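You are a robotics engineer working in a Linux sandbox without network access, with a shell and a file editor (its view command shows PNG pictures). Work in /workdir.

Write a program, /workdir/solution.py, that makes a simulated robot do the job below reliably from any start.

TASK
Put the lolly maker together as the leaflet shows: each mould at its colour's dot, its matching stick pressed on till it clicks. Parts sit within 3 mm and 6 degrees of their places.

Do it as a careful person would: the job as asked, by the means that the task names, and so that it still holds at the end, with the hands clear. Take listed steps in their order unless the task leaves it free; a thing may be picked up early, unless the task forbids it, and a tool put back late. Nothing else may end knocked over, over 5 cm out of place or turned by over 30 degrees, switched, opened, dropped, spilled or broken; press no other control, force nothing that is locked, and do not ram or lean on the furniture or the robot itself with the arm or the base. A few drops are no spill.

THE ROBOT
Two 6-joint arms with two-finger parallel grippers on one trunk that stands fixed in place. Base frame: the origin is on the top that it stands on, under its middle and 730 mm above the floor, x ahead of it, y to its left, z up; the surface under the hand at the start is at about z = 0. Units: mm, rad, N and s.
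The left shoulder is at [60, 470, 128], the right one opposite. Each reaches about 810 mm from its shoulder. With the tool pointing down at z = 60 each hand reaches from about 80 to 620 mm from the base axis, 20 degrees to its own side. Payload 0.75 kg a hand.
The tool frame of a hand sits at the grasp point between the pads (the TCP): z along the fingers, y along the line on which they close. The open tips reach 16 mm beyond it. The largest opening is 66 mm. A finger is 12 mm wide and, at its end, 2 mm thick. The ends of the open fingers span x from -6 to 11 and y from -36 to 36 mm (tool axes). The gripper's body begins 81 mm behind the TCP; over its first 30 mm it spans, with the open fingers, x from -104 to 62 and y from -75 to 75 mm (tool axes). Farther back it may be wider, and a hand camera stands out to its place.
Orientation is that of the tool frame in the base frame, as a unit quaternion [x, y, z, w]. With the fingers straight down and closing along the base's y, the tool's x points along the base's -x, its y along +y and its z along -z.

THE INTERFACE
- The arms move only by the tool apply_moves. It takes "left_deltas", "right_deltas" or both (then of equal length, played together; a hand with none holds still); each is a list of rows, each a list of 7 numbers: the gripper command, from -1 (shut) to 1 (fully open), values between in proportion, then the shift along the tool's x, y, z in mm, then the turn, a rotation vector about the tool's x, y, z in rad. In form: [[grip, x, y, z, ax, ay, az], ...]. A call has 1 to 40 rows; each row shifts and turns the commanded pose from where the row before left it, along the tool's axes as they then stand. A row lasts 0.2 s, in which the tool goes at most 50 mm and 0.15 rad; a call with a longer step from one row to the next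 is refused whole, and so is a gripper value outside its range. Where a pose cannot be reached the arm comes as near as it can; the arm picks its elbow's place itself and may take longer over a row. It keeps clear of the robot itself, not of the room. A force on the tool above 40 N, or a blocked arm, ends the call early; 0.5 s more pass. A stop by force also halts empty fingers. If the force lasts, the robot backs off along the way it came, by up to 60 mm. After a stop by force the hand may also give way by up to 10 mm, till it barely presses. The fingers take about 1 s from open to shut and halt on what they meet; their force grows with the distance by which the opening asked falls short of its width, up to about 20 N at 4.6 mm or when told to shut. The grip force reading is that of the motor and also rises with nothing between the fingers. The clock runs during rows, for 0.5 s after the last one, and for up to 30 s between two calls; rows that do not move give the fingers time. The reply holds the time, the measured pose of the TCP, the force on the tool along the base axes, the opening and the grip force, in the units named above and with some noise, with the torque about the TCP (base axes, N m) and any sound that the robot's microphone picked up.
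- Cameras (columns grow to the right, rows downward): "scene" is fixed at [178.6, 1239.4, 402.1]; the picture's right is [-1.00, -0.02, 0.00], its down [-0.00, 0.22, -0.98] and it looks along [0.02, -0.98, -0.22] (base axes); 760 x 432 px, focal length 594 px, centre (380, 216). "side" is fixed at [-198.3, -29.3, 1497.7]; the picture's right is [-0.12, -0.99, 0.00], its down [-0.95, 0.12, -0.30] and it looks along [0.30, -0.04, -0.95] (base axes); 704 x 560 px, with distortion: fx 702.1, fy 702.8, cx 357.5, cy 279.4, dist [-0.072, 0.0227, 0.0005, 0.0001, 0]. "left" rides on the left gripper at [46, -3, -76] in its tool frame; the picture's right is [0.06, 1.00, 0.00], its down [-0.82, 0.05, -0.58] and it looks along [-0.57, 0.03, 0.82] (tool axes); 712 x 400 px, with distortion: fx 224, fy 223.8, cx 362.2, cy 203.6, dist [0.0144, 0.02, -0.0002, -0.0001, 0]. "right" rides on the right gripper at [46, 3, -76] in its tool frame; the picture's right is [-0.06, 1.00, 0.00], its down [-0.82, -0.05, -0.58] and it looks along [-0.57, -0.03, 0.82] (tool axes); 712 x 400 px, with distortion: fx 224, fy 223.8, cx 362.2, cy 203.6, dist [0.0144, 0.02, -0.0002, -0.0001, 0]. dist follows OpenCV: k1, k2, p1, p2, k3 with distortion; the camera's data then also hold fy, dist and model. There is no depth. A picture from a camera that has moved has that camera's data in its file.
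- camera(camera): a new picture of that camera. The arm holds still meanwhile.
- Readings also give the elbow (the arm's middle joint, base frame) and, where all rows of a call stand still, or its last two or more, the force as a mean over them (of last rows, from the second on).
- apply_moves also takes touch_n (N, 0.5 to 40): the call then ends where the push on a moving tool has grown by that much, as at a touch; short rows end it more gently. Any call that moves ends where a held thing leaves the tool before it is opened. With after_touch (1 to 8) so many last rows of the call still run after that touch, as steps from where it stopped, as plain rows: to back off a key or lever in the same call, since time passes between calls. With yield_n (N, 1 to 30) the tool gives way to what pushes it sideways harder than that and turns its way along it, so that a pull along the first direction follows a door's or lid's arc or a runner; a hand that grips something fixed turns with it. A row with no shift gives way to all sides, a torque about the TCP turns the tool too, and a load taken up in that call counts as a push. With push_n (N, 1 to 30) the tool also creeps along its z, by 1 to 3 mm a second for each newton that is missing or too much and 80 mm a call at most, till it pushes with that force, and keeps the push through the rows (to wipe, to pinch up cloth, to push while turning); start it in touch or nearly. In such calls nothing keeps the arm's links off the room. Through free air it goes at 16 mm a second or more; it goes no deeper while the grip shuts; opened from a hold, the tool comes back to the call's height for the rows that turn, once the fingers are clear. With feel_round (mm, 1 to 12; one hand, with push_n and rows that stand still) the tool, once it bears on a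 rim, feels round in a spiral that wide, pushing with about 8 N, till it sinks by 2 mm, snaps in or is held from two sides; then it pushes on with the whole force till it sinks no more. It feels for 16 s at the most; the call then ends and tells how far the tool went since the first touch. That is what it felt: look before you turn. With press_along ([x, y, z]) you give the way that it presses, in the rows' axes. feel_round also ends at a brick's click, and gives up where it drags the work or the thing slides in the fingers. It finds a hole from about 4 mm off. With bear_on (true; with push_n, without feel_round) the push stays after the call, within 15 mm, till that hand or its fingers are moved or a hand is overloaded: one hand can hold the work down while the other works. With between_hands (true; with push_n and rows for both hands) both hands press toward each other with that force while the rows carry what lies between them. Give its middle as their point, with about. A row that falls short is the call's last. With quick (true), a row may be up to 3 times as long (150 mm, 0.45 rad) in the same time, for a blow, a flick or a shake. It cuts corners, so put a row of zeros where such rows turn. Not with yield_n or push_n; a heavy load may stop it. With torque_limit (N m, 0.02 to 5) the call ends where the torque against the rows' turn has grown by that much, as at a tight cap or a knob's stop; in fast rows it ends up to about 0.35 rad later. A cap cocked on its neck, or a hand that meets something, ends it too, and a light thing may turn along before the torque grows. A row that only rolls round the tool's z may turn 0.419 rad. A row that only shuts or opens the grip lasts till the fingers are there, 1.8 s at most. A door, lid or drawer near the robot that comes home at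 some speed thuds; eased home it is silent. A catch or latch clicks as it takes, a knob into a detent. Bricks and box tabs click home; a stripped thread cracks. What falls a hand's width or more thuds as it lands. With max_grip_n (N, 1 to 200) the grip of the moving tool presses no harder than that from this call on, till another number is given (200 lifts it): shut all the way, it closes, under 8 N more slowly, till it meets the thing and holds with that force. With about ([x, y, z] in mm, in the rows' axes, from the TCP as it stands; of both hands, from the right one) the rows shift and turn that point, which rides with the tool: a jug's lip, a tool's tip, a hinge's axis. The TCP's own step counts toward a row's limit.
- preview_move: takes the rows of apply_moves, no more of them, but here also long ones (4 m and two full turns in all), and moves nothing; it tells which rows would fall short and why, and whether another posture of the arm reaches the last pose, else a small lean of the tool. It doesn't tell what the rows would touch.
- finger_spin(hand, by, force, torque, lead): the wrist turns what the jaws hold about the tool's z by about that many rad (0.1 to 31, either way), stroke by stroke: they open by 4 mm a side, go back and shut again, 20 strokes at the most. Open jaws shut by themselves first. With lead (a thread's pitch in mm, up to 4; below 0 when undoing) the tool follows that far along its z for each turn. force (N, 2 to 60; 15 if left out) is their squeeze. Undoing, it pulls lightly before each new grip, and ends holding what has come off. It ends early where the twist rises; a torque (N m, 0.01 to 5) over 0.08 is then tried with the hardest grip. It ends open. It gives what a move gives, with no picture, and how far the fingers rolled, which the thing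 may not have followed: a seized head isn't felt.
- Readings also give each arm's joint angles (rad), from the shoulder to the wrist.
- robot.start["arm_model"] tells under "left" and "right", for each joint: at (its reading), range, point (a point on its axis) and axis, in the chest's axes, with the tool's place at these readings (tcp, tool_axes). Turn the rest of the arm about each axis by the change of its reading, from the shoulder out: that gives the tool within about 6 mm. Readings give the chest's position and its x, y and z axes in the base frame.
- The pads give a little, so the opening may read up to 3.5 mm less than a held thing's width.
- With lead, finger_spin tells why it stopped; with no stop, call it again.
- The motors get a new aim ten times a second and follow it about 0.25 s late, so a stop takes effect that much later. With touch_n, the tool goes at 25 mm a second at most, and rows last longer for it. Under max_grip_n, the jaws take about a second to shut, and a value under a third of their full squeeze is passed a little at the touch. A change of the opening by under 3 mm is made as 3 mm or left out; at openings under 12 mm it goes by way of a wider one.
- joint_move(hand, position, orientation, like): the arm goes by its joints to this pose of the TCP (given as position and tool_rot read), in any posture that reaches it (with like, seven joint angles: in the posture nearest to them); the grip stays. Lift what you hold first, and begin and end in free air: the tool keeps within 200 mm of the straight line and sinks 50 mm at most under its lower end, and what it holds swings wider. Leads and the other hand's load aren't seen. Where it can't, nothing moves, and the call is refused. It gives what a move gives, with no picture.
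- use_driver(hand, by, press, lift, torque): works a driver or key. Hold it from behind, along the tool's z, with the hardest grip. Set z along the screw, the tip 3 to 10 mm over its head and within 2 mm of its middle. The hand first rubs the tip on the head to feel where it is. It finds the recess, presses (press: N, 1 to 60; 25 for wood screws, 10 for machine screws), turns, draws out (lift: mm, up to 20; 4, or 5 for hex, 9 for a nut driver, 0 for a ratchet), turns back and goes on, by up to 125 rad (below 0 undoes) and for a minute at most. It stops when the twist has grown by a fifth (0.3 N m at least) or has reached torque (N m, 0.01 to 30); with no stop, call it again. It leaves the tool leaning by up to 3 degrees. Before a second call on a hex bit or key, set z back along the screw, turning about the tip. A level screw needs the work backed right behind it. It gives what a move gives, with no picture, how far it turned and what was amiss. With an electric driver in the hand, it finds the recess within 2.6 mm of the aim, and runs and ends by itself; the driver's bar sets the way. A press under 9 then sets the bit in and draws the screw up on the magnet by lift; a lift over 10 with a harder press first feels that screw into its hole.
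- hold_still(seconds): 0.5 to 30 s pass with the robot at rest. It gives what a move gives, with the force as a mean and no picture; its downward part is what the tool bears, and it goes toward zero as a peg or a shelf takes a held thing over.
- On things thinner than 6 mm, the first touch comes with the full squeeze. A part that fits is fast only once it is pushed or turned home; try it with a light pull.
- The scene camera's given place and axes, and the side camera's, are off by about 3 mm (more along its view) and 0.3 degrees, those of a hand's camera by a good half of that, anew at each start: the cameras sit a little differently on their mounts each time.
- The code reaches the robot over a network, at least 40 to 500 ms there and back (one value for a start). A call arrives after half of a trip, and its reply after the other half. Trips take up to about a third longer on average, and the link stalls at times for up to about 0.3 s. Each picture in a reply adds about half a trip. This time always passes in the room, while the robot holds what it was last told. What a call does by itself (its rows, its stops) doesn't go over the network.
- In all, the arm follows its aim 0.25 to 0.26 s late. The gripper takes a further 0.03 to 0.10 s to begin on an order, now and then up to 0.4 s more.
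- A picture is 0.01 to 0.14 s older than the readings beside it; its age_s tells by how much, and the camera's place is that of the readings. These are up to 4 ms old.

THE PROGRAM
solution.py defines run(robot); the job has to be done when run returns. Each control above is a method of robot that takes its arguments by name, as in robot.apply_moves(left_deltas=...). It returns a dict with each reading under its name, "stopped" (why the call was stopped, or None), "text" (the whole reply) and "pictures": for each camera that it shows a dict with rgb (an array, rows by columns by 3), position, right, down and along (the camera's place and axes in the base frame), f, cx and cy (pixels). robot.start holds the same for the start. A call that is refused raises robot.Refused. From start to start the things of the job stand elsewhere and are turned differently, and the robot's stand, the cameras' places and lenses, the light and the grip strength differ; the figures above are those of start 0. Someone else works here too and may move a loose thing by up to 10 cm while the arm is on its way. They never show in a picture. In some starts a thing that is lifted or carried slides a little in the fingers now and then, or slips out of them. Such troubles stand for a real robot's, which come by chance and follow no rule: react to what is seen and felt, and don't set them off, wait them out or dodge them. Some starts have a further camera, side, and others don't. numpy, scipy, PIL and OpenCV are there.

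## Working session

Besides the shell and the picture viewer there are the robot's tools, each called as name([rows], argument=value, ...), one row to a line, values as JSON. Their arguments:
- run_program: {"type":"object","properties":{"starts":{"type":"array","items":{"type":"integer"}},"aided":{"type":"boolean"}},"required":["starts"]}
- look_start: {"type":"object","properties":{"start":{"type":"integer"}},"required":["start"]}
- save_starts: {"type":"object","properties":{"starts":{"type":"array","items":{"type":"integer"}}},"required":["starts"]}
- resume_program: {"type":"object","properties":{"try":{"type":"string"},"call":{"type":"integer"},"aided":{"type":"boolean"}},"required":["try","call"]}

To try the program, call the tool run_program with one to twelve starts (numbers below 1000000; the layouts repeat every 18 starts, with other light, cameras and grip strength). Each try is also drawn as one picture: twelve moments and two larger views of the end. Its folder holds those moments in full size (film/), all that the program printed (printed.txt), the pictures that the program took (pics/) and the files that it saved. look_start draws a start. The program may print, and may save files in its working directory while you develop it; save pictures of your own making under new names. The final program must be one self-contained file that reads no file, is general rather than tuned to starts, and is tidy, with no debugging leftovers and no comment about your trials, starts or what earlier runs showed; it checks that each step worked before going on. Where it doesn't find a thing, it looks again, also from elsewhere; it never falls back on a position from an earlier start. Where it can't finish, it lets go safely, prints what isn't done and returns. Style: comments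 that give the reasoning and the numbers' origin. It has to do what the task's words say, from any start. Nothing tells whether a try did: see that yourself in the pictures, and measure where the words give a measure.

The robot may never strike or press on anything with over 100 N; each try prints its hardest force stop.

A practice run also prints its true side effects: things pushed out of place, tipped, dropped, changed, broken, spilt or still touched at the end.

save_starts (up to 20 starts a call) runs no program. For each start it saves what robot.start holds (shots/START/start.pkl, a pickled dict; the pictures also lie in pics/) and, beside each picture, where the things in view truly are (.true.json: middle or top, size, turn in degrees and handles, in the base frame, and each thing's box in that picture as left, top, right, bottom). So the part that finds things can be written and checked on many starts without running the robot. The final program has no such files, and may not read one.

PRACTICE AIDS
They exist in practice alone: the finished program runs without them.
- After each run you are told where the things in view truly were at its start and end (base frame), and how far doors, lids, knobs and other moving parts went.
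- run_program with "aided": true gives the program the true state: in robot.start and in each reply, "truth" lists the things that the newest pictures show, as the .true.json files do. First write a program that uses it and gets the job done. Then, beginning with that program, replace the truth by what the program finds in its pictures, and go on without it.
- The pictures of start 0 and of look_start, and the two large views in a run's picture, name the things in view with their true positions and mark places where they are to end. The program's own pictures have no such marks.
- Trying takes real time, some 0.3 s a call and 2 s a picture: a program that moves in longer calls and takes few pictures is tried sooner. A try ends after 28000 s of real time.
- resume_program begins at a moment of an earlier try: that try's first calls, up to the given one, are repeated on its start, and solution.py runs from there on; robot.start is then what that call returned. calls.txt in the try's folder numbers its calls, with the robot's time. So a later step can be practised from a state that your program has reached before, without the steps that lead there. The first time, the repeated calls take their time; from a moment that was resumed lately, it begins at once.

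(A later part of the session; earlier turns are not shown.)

run_program(starts=[108,109,110,111,112,113,114,115,116,117,118,119])

```text
start 108: the program ran to its end; ended at 1268 s after 834 calls; force stops 0; side effects: none; picture: runs/024_start108/film.png
truly, at the start (base frame, mm): lolly maker base middle [280.0, -100.0, 32.0], turned -90.0 degrees; lolly frame middle [408.0, 254.0, 21.0], turned -89.0 degrees; red lolly mould middle [318.0, 241.0, 46.0], turned -90.0 degrees; orange lolly mould middle [224.0, 384.0, 46.0], turned -171.0 degrees; yellow lolly mould middle [243.0, 122.0, 46.0], turned 89.0 degrees; green lolly mould middle [302.0, 307.0, 46.0], turned -89.0 degrees; purple lolly mould middle [215.0, 261.0, 46.0], turned 34.0 degrees; red lolly stick middle [203.0, -434.0, 25.0], turned 104.0 degrees; orange lolly stick middle [247.0, -600.0, 20.0], turned -134.0 degrees; yellow lolly stick middle [404.0, -400.0, 25.0], turned -121.0 degrees; green lolly stick middle [212.0, -344.0, 25.0], turned 99.0 degrees; purple lolly stick middle [360.0, -476.0, 68.0], turned -89.0 degrees; lolly maker parts tray middle [328.0, 253.0, 5.0], turned -89.0 degrees; lolly maker leaflet middle [608.0, -100.0, 133.0], turned -91.0 degrees; lolly maker fittings tray middle [315.0, -427.0, 36.0], turned -89.0 degrees
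truly, at the end (base frame, mm): lolly maker base middle [280.0, -100.0, 32.0], turned -90.0 degrees; lolly frame middle [280.0, -100.0, 52.0], turned -90.0 degrees; red lolly mould middle [279.0, -11.0, 57.0], turned 89.0 degrees; orange lolly mould middle [279.0, -56.0, 57.0], turned -90.0 degrees; yellow lolly mould middle [279.0, -100.0, 57.0], turned 89.0 degrees; green lolly mould middle [280.0, -143.0, 57.0], turned 90.0 degrees; purple lolly mould middle [280.0, -188.0, 57.0], turned 90.0 degrees; red lolly stick middle [279.0, -11.0, 89.0], turned 90.0 degrees; orange lolly stick middle [279.0, -56.0, 89.0], turned -89.0 degrees; yellow lolly stick middle [279.0, -100.0, 89.0], turned 91.0 degrees; green lolly stick middle [280.0, -143.0, 88.0], turned -89.0 degrees; purple lolly stick middle [279.0, -188.0, 88.0], turned -89.0 degrees; lolly maker fittings tray middle [315.0, -427.0, 36.0], turned -89.0 degrees; lolly maker parts tray middle [328.0, 253.0, 5.0], turned -89.0 degrees
Looking again, as stopped in row 12 (right hand): the held thing left the tool; the commanded pose is now the measured one.
The lolly maker is put together.

start 109: the program ran to its end; ended at 1331 s after 895 calls; force stops 0; side effects: none; picture: runs/024_start109/film.png
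truly, at the start (base frame, mm): lolly maker base middle [322.0, -98.0, 32.0], turned -91.0 degrees; lolly frame middle [410.0, 215.0, 21.0], turned -90.0 degrees; red lolly mould middle [305.0, 160.0, 46.0], turned -90.0 degrees; orange lolly mould middle [215.0, 289.0, 46.0], turned -126.0 degrees; yellow lolly mould middle [171.0, 114.0, 41.0], turned 141.0 degrees; green lolly mould middle [305.0, 270.0, 46.0], turned -90.0 degrees; purple lolly mould middle [153.0, 206.0, 41.0], turned -39.0 degrees; red lolly stick middle [239.0, -409.0, 25.0], turned -67.0 degrees; orange lolly stick middle [290.0, -594.0, 20.0], turned -109.0 degrees; yellow lolly stick middle [354.0, -391.0, 25.0], turned -88.0 degrees; green lolly stick middle [272.0, -287.0, 24.0], turned 156.0 degrees; purple lolly stick middle [435.0, -495.0, 25.0], turned 160.0 degrees; lolly maker parts tray middle [330.0, 215.0, 5.0], turned -90.0 degrees; lolly maker leaflet middle [593.0, -75.0, 133.0], turned -88.0 degrees; lolly maker fittings tray middle [328.0, -422.0, 36.0], turned -91.0 degrees
truly, at the end (base frame, mm): lolly maker base middle [322.0, -98.0, 32.0], turned -91.0 degrees; lolly frame middle [322.0, -98.0, 52.0], turned -91.0 degrees; red lolly mould middle [323.0, -9.0, 57.0], turned -91.0 degrees; orange lolly mould middle [322.0, -53.0, 57.0], turned 89.0 degrees; yellow lolly mould middle [321.0, -98.0, 57.0], turned 89.0 degrees; green lolly mould middle [321.0, -141.0, 57.0], turned -90.0 degrees; purple lolly mould middle [320.0, -186.0, 57.0], turned 89.0 degrees; red lolly stick middle [323.0, -9.0, 88.0], turned 88.0 degrees; orange lolly stick middle [322.0, -53.0, 88.0], turned -90.0 degrees; yellow lolly stick middle [321.0, -98.0, 88.0], turned -90.0 degrees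; green lolly stick middle [321.0, -141.0, 88.0], turned -89.0 degrees; purple lolly stick middle [320.0, -186.0, 89.0], turned -91.0 degrees; lolly maker fittings tray middle [328.0, -422.0, 36.0], turned -91.0 degrees; lolly maker parts tray middle [330.0, 215.0, 5.0], turned -90.0 degrees
Looking again, as stopped in row 10 (right hand): the held thing left the tool; the commanded pose is now the measured one.
The lolly maker is put together.

start 110: the program ran to its end; ended at 1194 s after 748 calls; force stops 0; side effects: none; picture: runs/024_start110/film.png
truly, at the start (base frame, mm): lolly maker base middle [265.0, -101.0, 32.0], turned -88.0 degrees; lolly frame middle [490.0, 198.0, 19.0], turned -164.0 degrees; red lolly mould middle [305.0, 194.0, 46.0], turned 176.0 degrees; orange lolly mould middle [166.0, 330.0, 41.0], turned 116.0 degrees; yellow lolly mould middle [245.0, 144.0, 46.0], turned 37.0 degrees; green lolly mould middle [346.0, 294.0, 46.0], turned -81.0 degrees; purple lolly mould middle [209.0, 223.0, 46.0], turned 171.0 degrees; red lolly stick middle [276.0, -461.0, 68.0], turned -92.0 degrees; orange lolly stick middle [216.0, -603.0, 26.0], turned -109.0 degrees; yellow lolly stick middle [405.0, -408.0, 25.0], turned -125.0 degrees; green lolly stick middle [254.0, -374.0, 25.0], turned 145.0 degrees; purple lolly stick middle [405.0, -492.0, 25.0], turned -96.0 degrees; lolly maker parts tray middle [330.0, 215.0, 5.0], turned -90.0 degrees; lolly maker leaflet middle [608.0, -136.0, 133.0], turned -92.0 degrees; lolly maker fittings tray middle [321.0, -462.0, 36.0], turned -92.0 degrees
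truly, at the end (base frame, mm): lolly maker base middle [265.0, -101.0, 32.0], turned -88.0 degrees; lolly frame middle [264.0, -101.0, 52.0], turned -88.0 degrees; red lolly mould middle [261.0, -14.0, 57.0], turned 91.0 degrees; orange lolly mould middle [262.0, -58.0, 57.0], turned -88.0 degrees; yellow lolly mould middle [264.0, -101.0, 57.0], turned -85.0 degrees; green lolly mould middle [266.0, -146.0, 57.0], turned -88.0 degrees; purple lolly mould middle [267.0, -189.0, 57.0], turned -89.0 degrees; red lolly stick middle [262.0, -14.0, 88.0], turned -87.0 degrees; orange lolly stick middle [263.0, -58.0, 88.0], turned -88.0 degrees; yellow lolly stick middle [264.0, -101.0, 89.0], turned -88.0 degrees; green lolly stick middle [266.0, -146.0, 88.0], turned -88.0 degrees; purple lolly stick middle [267.0, -189.0, 88.0], turned -87.0 degrees; lolly maker fittings tray middle [321.0, -462.0, 36.0], turned -92.0 degrees; lolly maker parts tray middle [330.0, 215.0, 5.0], turned -90.0 degrees
The lolly maker is put together.

start 111: the program ran to its end; ended at 1272 s after 735 calls; force stops 0; side effects: none; picture: runs/024_start111/film.png
truly, at the start (base frame, mm): lolly maker base middle [280.0, 0.0, 32.0], turned -90.0 degrees; lolly frame middle [398.0, 407.0, 19.0], turned 89.0 degrees; red lolly mould middle [327.0, 274.0, 46.0], turned -165.0 degrees; orange lolly mould middle [146.0, 305.0, 41.0], turned 18.0 degrees; yellow lolly mould middle [242.0, 232.0, 46.0], turned -136.0 degrees; green lolly mould middle [327.0, 355.0, 46.0], turned 60.0 degrees; purple lolly mould middle [263.0, 328.0, 46.0], turned 100.0 degrees; red lolly stick middle [163.0, -349.0, 20.0], turned -101.0 degrees; orange lolly stick middle [239.0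, -482.0, 25.0], turned 116.0 degrees; yellow lolly stick middle [354.0, -280.0, 25.0], turned -128.0 degrees; green lolly stick middle [207.0, -227.0, 26.0], turned 150.0 degrees; purple lolly stick middle [332.0, -461.0, 25.0], turned -62.0 degrees; lolly maker parts tray middle [330.0, 315.0, 5.0], turned -90.0 degrees; lolly maker leaflet middle [598.0, 19.0, 133.0], turned -88.0 degrees; lolly maker fittings tray middle [325.0, -361.0, 36.0], turned -92.0 degrees
truly, at the end (base frame, mm): lolly maker base middle [280.0, 0.0, 32.0], turned -90.0 degrees; lolly frame middle [280.0, 0.0, 52.0], turned 90.0 degrees; red lolly mould middle [280.0, 88.0, 57.0], turned -90.0 degrees; orange lolly mould middle [280.0, 44.0, 57.0], turned 89.0 degrees; yellow lolly mould middle [279.0, 1.0, 57.0], turned -91.0 degrees; green lolly mould middle [281.0, -43.0, 57.0], turned 89.0 degrees; purple lolly mould middle [281.0, -88.0, 57.0], turned 88.0 degrees; red lolly stick middle [280.0, 88.0, 88.0], turned 90.0 degrees; orange lolly stick middle [279.0, 44.0, 88.0], turned 90.0 degrees; yellow lolly stick middle [279.0, 1.0, 88.0], turned -89.0 degrees; green lolly stick middle [280.0, -43.0, 89.0], turned -91.0 degrees; purple lolly stick middle [281.0, -88.0, 88.0], turned -89.0 degrees; lolly maker fittings tray middle [325.0, -361.0, 36.0], turned -92.0 degrees; lolly maker parts tray middle [330.0, 315.0, 5.0], turned -90.0 degrees
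The lolly maker is put together.

start 112: the program ran to its end; ended at 1268 s after 861 calls; force stops 0; side effects: none; picture: runs/024_start112/film.png
truly, at the start (base frame, mm): lolly maker base middle [280.0, -100.0, 32.0], turned -90.0 degrees; lolly frame middle [433.0, 353.0, 19.0], turned 69.0 degrees; red lolly mould middle [308.0, 186.0, 46.0], turned -87.0 degrees; orange lolly mould middle [162.0, 238.0, 41.0], turned -178.0 degrees; yellow lolly mould middle [289.0, 125.0, 46.0], turned 132.0 degrees; green lolly mould middle [316.0, 274.0, 46.0], turned 1.0 degrees; purple lolly mould middle [224.0, 244.0, 46.0], turned 172.0 degrees; red lolly stick middle [294.0, -390.0, 25.0], turned -167.0 degrees; orange lolly stick middle [258.0, -537.0, 25.0], turned 62.0 degrees; yellow lolly stick middle [408.0, -344.0, 25.0], turned -165.0 degrees; green lolly stick middle [245.0, -316.0, 25.0], turned -155.0 degrees; purple lolly stick middle [394.0, -435.0, 25.0], turned -48.0 degrees; lolly maker parts tray middle [330.0, 242.0, 5.0], turned -87.0 degrees; lolly maker leaflet middle [613.0, -31.0, 133.0], turned -90.0 degrees; lolly maker fittings tray middle [337.0, -426.0, 36.0], turned -89.0 degrees
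truly, at the end (base frame, mm): lolly maker base middle [280.0, -100.0, 32.0], turned -90.0 degrees; lolly frame middle [280.0, -101.0, 52.0], turned 90.0 degrees; red lolly mould middle [279.0, -12.0, 57.0], turned 89.0 degrees; orange lolly mould middle [281.0, -56.0, 57.0], turned 90.0 degrees; yellow lolly mould middle [280.0, -100.0, 57.0], turned 90.0 degrees; green lolly mould middle [279.0, -144.0, 57.0], turned 90.0 degrees; purple lolly mould middle [280.0, -188.0, 57.0], turned -89.0 degrees; red lolly stick middle [280.0, -12.0, 89.0], turned 90.0 degrees; orange lolly stick middle [280.0, -57.0, 88.0], turned -90.0 degrees; yellow lolly stick middle [279.0, -100.0, 88.0], turned -90.0 degrees; green lolly stick middle [278.0, -144.0, 88.0], turned -90.0 degrees; purple lolly stick middle [280.0, -188.0, 88.0], turned -89.0 degrees; lolly maker fittings tray middle [337.0, -426.0, 36.0], turned -89.0 degrees; lolly maker parts tray middle [330.0, 242.0, 5.0], turned -87.0 degrees
The lolly maker is put together.

start 113: the program ran to its end; ended at 1362 s after 995 calls; force stops 0; side effects: none; picture: runs/024_start113/film.png
truly, at the start (base frame, mm): lolly maker base middle [280.0, -100.0, 32.0], turned -90.0 degrees; lolly frame middle [441.0, 211.0, 21.0], turned -87.0 degrees; red lolly mould middle [340.0, 183.0, 46.0], turned -74.0 degrees; orange lolly mould middle [290.0, 337.0, 46.0], turned 83.0 degrees; yellow lolly mould middle [231.0, 151.0, 46.0], turned 99.0 degrees; green lolly mould middle [311.0, 289.0, 46.0], turned -94.0 degrees; purple lolly mould middle [217.0, 244.0, 46.0], turned -163.0 degrees; red lolly stick middle [248.0, -463.0, 25.0], turned -70.0 degrees; orange lolly stick middle [223.0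, -538.0, 25.0], turned -67.0 degrees; yellow lolly stick middle [418.0, -392.0, 25.0], turned 52.0 degrees; green lolly stick middle [193.0, -365.0, 20.0], turned 165.0 degrees; purple lolly stick middle [378.0, -511.0, 68.0], turned -91.0 degrees; lolly maker leaflet middle [605.0, -124.0, 133.0], turned -92.0 degrees; lolly maker parts tray middle [332.0, 232.0, 5.0], turned -94.0 degrees; lolly maker fittings tray middle [334.0, -460.0, 36.0], turned -91.0 degrees
truly, at the end (base frame, mm): lolly maker base middle [280.0, -100.0, 32.0], turned -90.0 degrees; lolly frame middle [281.0, -100.0, 52.0], turned -90.0 degrees; red lolly mould middle [281.0, -11.0, 57.0], turned -90.0 degrees; orange lolly mould middle [281.0, -56.0, 57.0], turned 90.0 degrees; yellow lolly mould middle [280.0, -100.0, 57.0], turned 89.0 degrees; green lolly mould middle [281.0, -144.0, 57.0], turned -90.0 degrees; purple lolly mould middle [280.0, -188.0, 57.0], turned -91.0 degrees; red lolly stick middle [281.0, -11.0, 88.0], turned 90.0 degrees; orange lolly stick middle [281.0, -56.0, 88.0], turned -90.0 degrees; yellow lolly stick middle [281.0, -100.0, 88.0], turned -89.0 degrees; green lolly stick middle [282.0, -144.0, 89.0], turned -89.0 degrees; purple lolly stick middle [281.0, -188.0, 88.0], turned -90.0 degrees; lolly maker fittings tray middle [335.0, -456.0, 36.0], turned -91.0 degrees; lolly maker parts tray middle [332.0, 232.0, 5.0], turned -94.0 degrees
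Looking again, as the red stick doesn't sit in the fingers as it did.
Looking again, as stopped in row 13 (right hand): the held thing left the tool; the commanded pose is now the measured one.
The lolly maker is put together.

start 114: the program ran to its end; ended at 1114 s after 777 calls; force stops 0; side effects: none; picture: runs/024_start114/film.png
truly, at the start (base frame, mm): lolly maker base middle [280.0, -100.0, 32.0], turned -90.0 degrees; lolly frame middle [399.0, 122.0, 19.0], turned 80.0 degrees; red lolly mould middle [309.0, 170.0, 46.0], turned -90.0 degrees; orange lolly mould middle [226.0, 303.0, 46.0], turned -67.0 degrees; yellow lolly mould middle [282.0, 99.0, 46.0], turned -172.0 degrees; green lolly mould middle [308.0, 280.0, 46.0], turned -90.0 degrees; purple lolly mould middle [158.0, 226.0, 41.0], turned 75.0 degrees; red lolly stick middle [260.0, -442.0, 68.0], turned -86.0 degrees; orange lolly stick middle [204.0, -525.0, 25.0], turned 117.0 degrees; yellow lolly stick middle [372.0, -417.0, 25.0], turned -106.0 degrees; green lolly stick middle [200.0, -350.0, 25.0], turned -114.0 degrees; purple lolly stick middle [406.0, -487.0, 24.0], turned 38.0 degrees; lolly maker parts tray middle [334.0, 225.0, 5.0], turned -90.0 degrees; lolly maker leaflet middle [614.0, -74.0, 133.0], turned -89.0 degrees; lolly maker fittings tray middle [305.0, -439.0, 36.0], turned -86.0 degrees
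truly, at the end (base frame, mm): lolly maker base middle [280.0, -100.0, 32.0], turned -90.0 degrees; lolly frame middle [280.0, -100.0, 52.0], turned -90.0 degrees; red lolly mould middle [280.0, -12.0, 57.0], turned -90.0 degrees; orange lolly mould middle [280.0, -56.0, 57.0], turned -90.0 degrees; yellow lolly mould middle [279.0, -100.0, 57.0], turned -89.0 degrees; green lolly mould middle [279.0, -143.0, 57.0], turned 90.0 degrees; purple lolly mould middle [280.0, -188.0, 57.0], turned 91.0 degrees; red lolly stick middle [281.0, -12.0, 88.0], turned -91.0 degrees; orange lolly stick middle [280.0, -56.0, 88.0], turned 90.0 degrees; yellow lolly stick middle [279.0, -100.0, 88.0], turned -89.0 degrees; green lolly stick middle [280.0, -143.0, 89.0], turned -90.0 degrees; purple lolly stick middle [280.0, -188.0, 88.0], turned -90.0 degrees; lolly maker fittings tray middle [305.0, -439.0, 36.0], turned -86.0 degrees; lolly maker parts tray middle [334.0, 225.0, 5.0], turned -90.0 degrees
The lolly maker is put together.

start 115: the program ran to its end; ended at 1138 s after 840 calls; force stops 0; side effects: none; picture: runs/024_start115/film.png
truly, at the start (base frame, mm): lolly maker base middle [294.0, -102.0, 32.0], turned -91.0 degrees; lolly frame middle [397.0, 261.0, 21.0], turned -83.0 degrees; red lolly mould middle [313.0, 194.0, 46.0], turned -149.0 degrees; orange lolly mould middle [192.0, 305.0, 46.0], turned -48.0 degrees; yellow lolly mould middle [262.0, 103.0, 46.0], turned -25.0 degrees; green lolly mould middle [326.0, 268.0, 46.0], turned -67.0 degrees; purple lolly mould middle [227.0, 223.0, 46.0], turned -47.0 degrees; red lolly stick middle [252.0, -373.0, 25.0], turned 79.0 degrees; orange lolly stick middle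 [260.0, -541.0, 25.0], turned 101.0 degrees; yellow lolly stick middle [429.0, -341.0, 25.0], turned 63.0 degrees; green lolly stick middle [244.0, -286.0, 25.0], turned -131.0 degrees; purple lolly stick middle [426.0, -465.0, 25.0], turned 34.0 degrees; lolly maker parts tray middle [318.0, 251.0, 5.0], turned -83.0 degrees; lolly maker leaflet middle [607.0, -65.0, 133.0], turned -93.0 degrees; lolly maker fittings tray middle [337.0, -418.0, 36.0], turned -91.0 degrees
truly, at the end (base frame, mm): lolly maker base middle [294.0, -102.0, 32.0], turned -91.0 degrees; lolly frame middle [293.0, -102.0, 52.0], turned 89.0 degrees; red lolly mould middle [296.0, -14.0, 57.0], turned 89.0 degrees; orange lolly mould middle [295.0, -58.0, 57.0], turned -91.0 degrees; yellow lolly mould middle [293.0, -102.0, 57.0], turned -90.0 degrees; green lolly mould middle [292.0, -145.0, 57.0], turned -91.0 degrees; purple lolly mould middle [291.0, -190.0, 57.0], turned -90.0 degrees; red lolly stick middle [296.0, -14.0, 88.0], turned 89.0 degrees; orange lolly stick middle [295.0, -58.0, 89.0], turned 91.0 degrees; yellow lolly stick middle [293.0, -102.0, 89.0], turned -89.0 degrees; green lolly stick middle [292.0, -145.0, 88.0], turned -89.0 degrees; purple lolly stick middle [292.0, -190.0, 88.0], turned -90.0 degrees; lolly maker fittings tray middle [337.0, -418.0, 36.0], turned -91.0 degrees; lolly maker parts tray middle [318.0, 251.0, 5.0], turned -83.0 degrees
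The lolly maker is put together.

start 116: the program ran to its end; ended at 1103 s after 798 calls; force stops 0; side effects: none; picture: runs/024_start116/film.png
truly, at the start (base frame, mm): lolly maker base middle [342.0, -173.0, 32.0], turned -92.0 degrees; lolly frame middle [430.0, 204.0, 21.0], turned 98.0 degrees; red lolly mould middle [353.0, 132.0, 46.0], turned 0.0 degrees; orange lolly mould middle [218.0, 332.0, 46.0], turned 121.0 degrees; yellow lolly mould middle [260.0, 83.0, 46.0], turned -86.0 degrees; green lolly mould middle [298.0, 251.0, 46.0], turned -86.0 degrees; purple lolly mould middle [218.0, 229.0, 46.0], turned 128.0 degrees; red lolly stick middle [255.0, -510.0, 26.0], turned -49.0 degrees; orange lolly stick middle [338.0, -557.0, 25.0], turned 21.0 degrees; yellow lolly stick middle [429.0, -440.0, 68.0], turned -92.0 degrees; green lolly stick middle [310.0, -356.0, 22.0], turned 66.0 degrees; purple lolly stick middle [465.0, -534.0, 25.0], turned 46.0 degrees; lolly maker parts tray middle [327.0, 198.0, 5.0], turned -86.0 degrees; lolly maker leaflet middle [615.0, -74.0, 133.0], turned -89.0 degrees; lolly maker fittings tray middle [383.0, -489.0, 36.0], turned -92.0 degrees
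truly, at the end (base frame, mm): lolly maker base middle [342.0, -173.0, 32.0], turned -92.0 degrees; lolly frame middle [342.0, -173.0, 52.0], turned 88.0 degrees; red lolly mould middle [344.0, -85.0, 57.0], turned -93.0 degrees; orange lolly mould middle [343.0, -129.0, 57.0], turned -90.0 degrees; yellow lolly mould middle [343.0, -173.0, 57.0], turned -92.0 degrees; green lolly mould middle [340.0, -217.0, 57.0], turned 88.0 degrees; purple lolly mould middle [340.0, -261.0, 57.0], turned -92.0 degrees; red lolly stick middle [345.0, -85.0, 89.0], turned 89.0 degrees; orange lolly stick middle [342.0, -129.0, 89.0], turned -90.0 degrees; yellow lolly stick middle [343.0, -173.0, 88.0], turned -91.0 degrees; green lolly stick middle [340.0, -217.0, 88.0], turned -91.0 degrees; purple lolly stick middle [340.0, -261.0, 89.0], turned -91.0 degrees; lolly maker fittings tray middle [383.0, -489.0, 36.0], turned -92.0 degrees; lolly maker parts tray middle [327.0, 198.0, 5.0], turned -86.0 degrees
The lolly maker is put together.

start 117: the program ran to its end; ended at 1208 s after 857 calls; force stops 0; side effects: none; picture: runs/024_start117/film.png
truly, at the start (base frame, mm): lolly maker base middle [265.0, -240.0, 32.0], turned -87.0 degrees; lolly frame middle [430.0, 212.0, 19.0], turned -53.0 degrees; red lolly mould middle [283.0, 91.0, 46.0], turned 70.0 degrees; orange lolly mould middle [195.0, 315.0, 46.0], turned 31.0 degrees; yellow lolly mould middle [193.0, 74.0, 46.0], turned -91.0 degrees; green lolly mould middle [271.0, 241.0, 46.0], turned 169.0 degrees; purple lolly mould middle [167.0, 192.0, 46.0], turned -21.0 degrees; red lolly stick middle [206.0, -559.0, 26.0], turned 159.0 degrees; orange lolly stick middle [217.0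, -666.0, 25.0], turned 19.0 degrees; yellow lolly stick middle [383.0, -454.0, 25.0], turned -40.0 degrees; green lolly stick middle [225.0, -432.0, 25.0], turned -63.0 degrees; purple lolly stick middle [398.0, -577.0, 25.0], turned -22.0 degrees; lolly maker parts tray middle [269.0, 183.0, 5.0], turned -91.0 degrees; lolly maker leaflet middle [537.0, -151.0, 133.0], turned -93.0 degrees; lolly maker fittings tray middle [329.0, -553.0, 36.0], turned -87.0 degrees
truly, at the end (base frame, mm): lolly maker base middle [265.0, -240.0, 32.0], turned -87.0 degrees; lolly frame middle [264.0, -240.0, 52.0], turned 93.0 degrees; red lolly mould middle [260.0, -153.0, 57.0], turned 92.0 degrees; orange lolly mould middle [262.0, -196.0, 57.0], turned 93.0 degrees; yellow lolly mould middle [264.0, -240.0, 57.0], turned -88.0 degrees; green lolly mould middle [266.0, -284.0, 57.0], turned -87.0 degrees; purple lolly mould middle [269.0, -329.0, 57.0], turned 93.0 degrees; red lolly stick middle [260.0, -153.0, 88.0], turned -87.0 degrees; orange lolly stick middle [262.0, -196.0, 88.0], turned -87.0 degrees; yellow lolly stick middle [265.0, -240.0, 88.0], turned -86.0 degrees; green lolly stick middle [267.0, -284.0, 89.0], turned -86.0 degrees; purple lolly stick middle [270.0, -328.0, 88.0], turned -87.0 degrees; lolly maker fittings tray middle [329.0, -553.0, 36.0], turned -87.0 degrees; lolly maker parts tray middle [269.0, 183.0, 5.0], turned -91.0 degrees; lolly maker leaflet middle [537.0, -151.0, 133.0], turned -93.0 degrees
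The lolly maker is put together.

start 118: the program ran to its end; ended at 1271 s after 863 calls; force stops 0; side effects: none; picture: runs/024_start118/film.png
truly, at the start (base frame, mm): lolly maker base middle [280.0, -50.0, 32.0], turned -90.0 degrees; lolly frame middle [410.0, 265.0, 21.0], turned -90.0 degrees; red lolly mould middle [326.0, 193.0, 46.0], turned -81.0 degrees; orange lolly mould middle [149.0, 341.0, 41.0], turned 19.0 degrees; yellow lolly mould middle [158.0, 161.0, 41.0], turned -98.0 degrees; green lolly mould middle [330.0, 309.0, 46.0], turned 118.0 degrees; purple lolly mould middle [248.0, 287.0, 46.0], turned -2.0 degrees; red lolly stick middle [276.0, -338.0, 25.0], turned -175.0 degrees; orange lolly stick middle [301.0, -561.0, 20.0], turned -128.0 degrees; yellow lolly stick middle [430.0, -292.0, 24.0], turned 46.0 degrees; green lolly stick middle [229.0, -287.0, 25.0], turned -105.0 degrees; purple lolly stick middle [421.0, -426.0, 25.0], turned -151.0 degrees; lolly maker parts tray middle [330.0, 265.0, 5.0], turned -90.0 degrees; lolly maker leaflet middle [594.0, 32.0, 133.0], turned -87.0 degrees; lolly maker fittings tray middle [331.0, -369.0, 36.0], turned -89.0 degrees
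truly, at the end (base frame, mm): lolly maker base middle [280.0, -50.0, 32.0], turned -90.0 degrees; lolly frame middle [280.0, -50.0, 52.0], turned 90.0 degrees; red lolly mould middle [280.0, 38.0, 57.0], turned 89.0 degrees; orange lolly mould middle [280.0, -6.0, 57.0], turned -91.0 degrees; yellow lolly mould middle [280.0, -49.0, 57.0], turned -89.0 degrees; green lolly mould middle [280.0, -94.0, 57.0], turned 88.0 degrees; purple lolly mould middle [280.0, -138.0, 57.0], turned 90.0 degrees; red lolly stick middle [279.0, 38.0, 88.0], turned 90.0 degrees; orange lolly stick middle [281.0, -6.0, 88.0], turned -89.0 degrees; yellow lolly stick middle [281.0, -49.0, 88.0], turned 92.0 degrees; green lolly stick middle [281.0, -94.0, 88.0], turned -90.0 degrees; purple lolly stick middle [280.0, -138.0, 88.0], turned -89.0 degrees; lolly maker fittings tray middle [331.0, -369.0, 36.0], turned -89.0 degrees; lolly maker parts tray middle [330.0, 265.0, 5.0], turned -90.0 degrees
Looking again, as the yellow stick isn't where it was expected.
The lolly maker is put together.

start 119: the program ran to its end; ended at 1613 s after 907 calls; force stops 0; side effects: none; picture: runs/024_start119/film.png
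truly, at the start (base frame, mm): lolly maker base middle [280.0, -100.0, 32.0], turned -90.0 degrees; lolly frame middle [404.0, 87.0, 19.0], turned -94.0 degrees; red lolly mould middle [311.0, 178.0, 46.0], turned -91.0 degrees; orange lolly mould middle [148.0, 323.0, 41.0], turned 48.0 degrees; yellow lolly mould middle [159.0, 160.0, 41.0], turned 162.0 degrees; green lolly mould middle [302.0, 247.0, 46.0], turned 33.0 degrees; purple lolly mould middle [238.0, 222.0, 46.0], turned -107.0 degrees; red lolly stick middle [230.0, -420.0, 25.0], turned 41.0 degrees; orange lolly stick middle [229.0, -603.0, 25.0], turned 134.0 degrees; yellow lolly stick middle [420.0, -388.0, 25.0], turned 100.0 degrees; green lolly stick middle [282.0, -326.0, 24.0], turned 29.0 degrees; purple lolly stick middle [314.0, -503.0, 25.0], turned 90.0 degrees; lolly maker parts tray middle [336.0, 233.0, 5.0], turned -91.0 degrees; lolly maker leaflet middle [603.0, -91.0, 133.0], turned -89.0 degrees; lolly maker fittings tray middle [333.0, -454.0, 36.0], turned -89.0 degrees
truly, at the end (base frame, mm): lolly maker base middle [280.0, -100.0, 32.0], turned -90.0 degrees; lolly frame middle [280.0, -100.0, 52.0], turned -90.0 degrees; red lolly mould middle [279.0, -12.0, 57.0], turned 90.0 degrees; orange lolly mould middle [280.0, -55.0, 57.0], turned -91.0 degrees; yellow lolly mould middle [279.0, -100.0, 57.0], turned 90.0 degrees; green lolly mould middle [280.0, -143.0, 57.0], turned 90.0 degrees; purple lolly mould middle [279.0, -188.0, 57.0], turned 91.0 degrees; red lolly stick middle [279.0, -12.0, 88.0], turned 91.0 degrees; orange lolly stick middle [279.0, -55.0, 88.0], turned -89.0 degrees; yellow lolly stick middle [279.0, -100.0, 88.0], turned -88.0 degrees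; green lolly stick middle [279.0, -143.0, 88.0], turned -90.0 degrees; purple lolly stick middle [279.0, -188.0, 88.0], turned -89.0 degrees; lolly maker fittings tray middle [333.0, -454.0, 36.0], turned -89.0 degrees; lolly maker parts tray middle [336.0, 233.0, 5.0], turned -91.0 degrees
The lolly maker is put together.
```

```bash
cd /workdir; cp solution.py dev/final_024.py; cp -r src dev/src_024; ls runs | grep -E "start1[01][0-9]$" | tr '\n' ' '; ls runs/024_start113; sed -n 100,103p runs/024_start113/calls.txt | cut -c1-300; for d in runs/024_*; do echo -n "$(grep -c -i 'snap' $d/calls.txt) "; done; grep -n "left the tool" runs/024_start1{08,09,13}/calls.txt | cut -c1-250
```

```text
024_start108 024_start109 024_start110 024_start111 024_start112 024_start113 024_start114 024_start115 024_start116 024_start117 024_start118 024_start119 calls.txt
film
film.png
pics
printed.txt
solution.py
100 171.2 s apply_moves
101 171.2 s camera
102 172.3 s apply_moves
103 173.1 s apply_moves
0 0 0 0 0 0 0 0 0 0 0 0 
```

View /workdir/runs/024_start113/film.png

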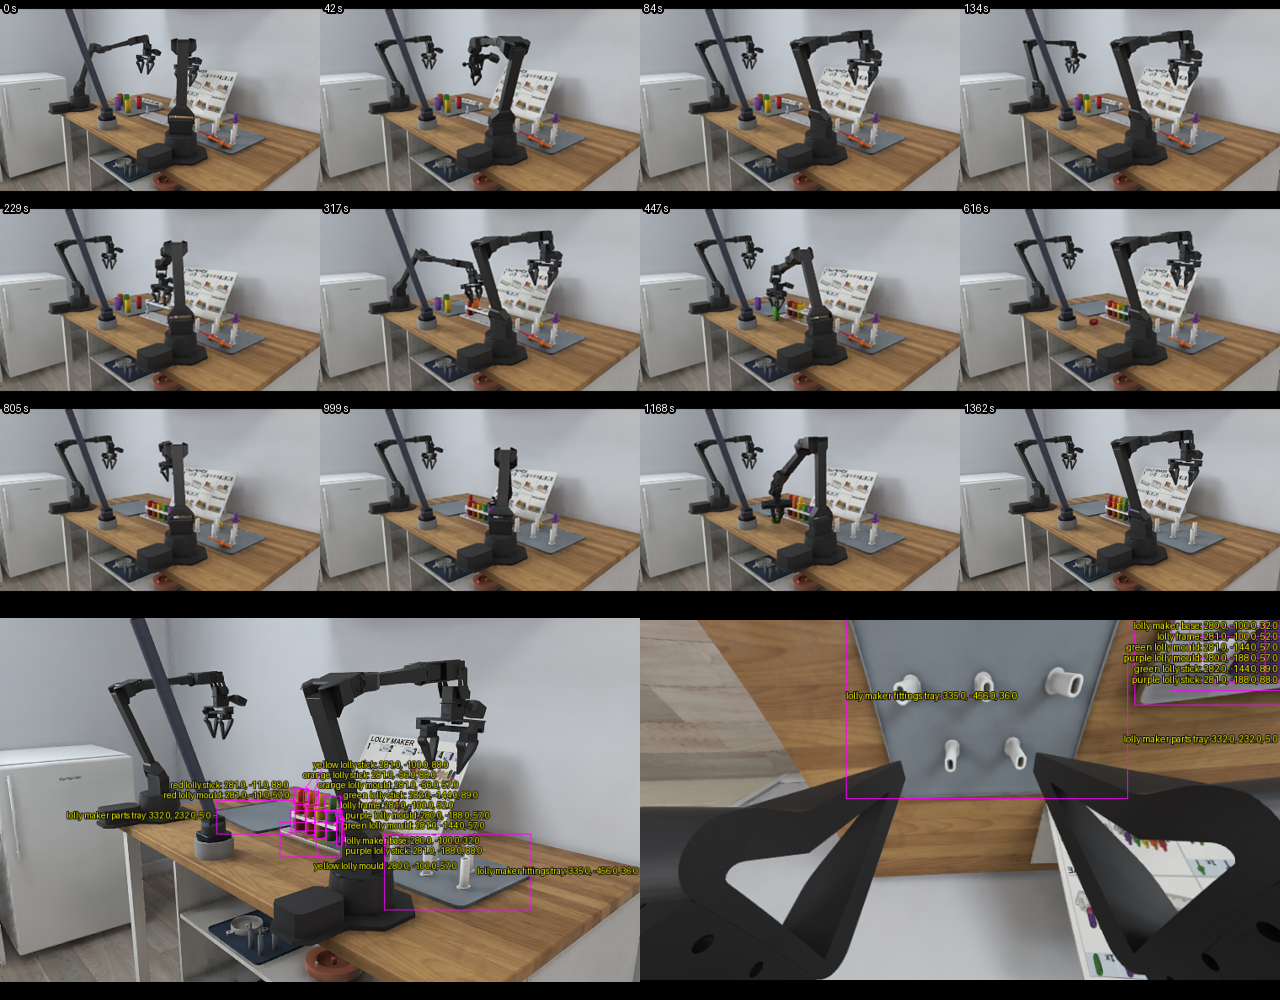

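```bash
cd /workdir && cmp solution.py dev/final_024.py && echo "same as tried build" && python3 -m py_compile solution.py && echo compiles && wc -l solution.py && grep -nE "open\(|imwrite|\.save\(|pickle|truth|np\.load|imread" solution.py; ls runs | grep '^024'; for d in runs/024_start*; do echo "== $d"; tail -n 6 $d/printed.txt; done
```

```text
same as tried build
compiles
1679 solution.py
024_start108
024_start109
024_start110
024_start111
024_start112
024_start113
024_start114
024_start115
024_start116
024_start117
024_start118
024_start119
== runs/024_start108
Looking again, as stopped in row 12 (right hand): the held thing left the tool; the commanded pose is now the measured one.
The lolly maker is put together.
== runs/024_start109
Looking again, as stopped in row 10 (right hand): the held thing left the tool; the commanded pose is now the measured one.
The lolly maker is put together.
== runs/024_start110
The lolly maker is put together.
== runs/024_start111
The lolly maker is put together.
== runs/024_start112
The lolly maker is put together.
== runs/024_start113
Looking again, as the red stick doesn't sit in the fingers as it did.
Looking again, as stopped in row 13 (right hand): the held thing left the tool; the commanded pose is now the measured one.
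The lolly maker is put together.
== runs/024_start114
The lolly maker is put together.
== runs/024_start115
The lolly maker is put together.
== runs/024_start116
The lolly maker is put together.
== runs/024_start117
The lolly maker is put together.
== runs/024_start118
Looking again, as the yellow stick isn't where it was expected.
The lolly maker is put together.
== runs/024_start119
The lolly maker is put together.
```

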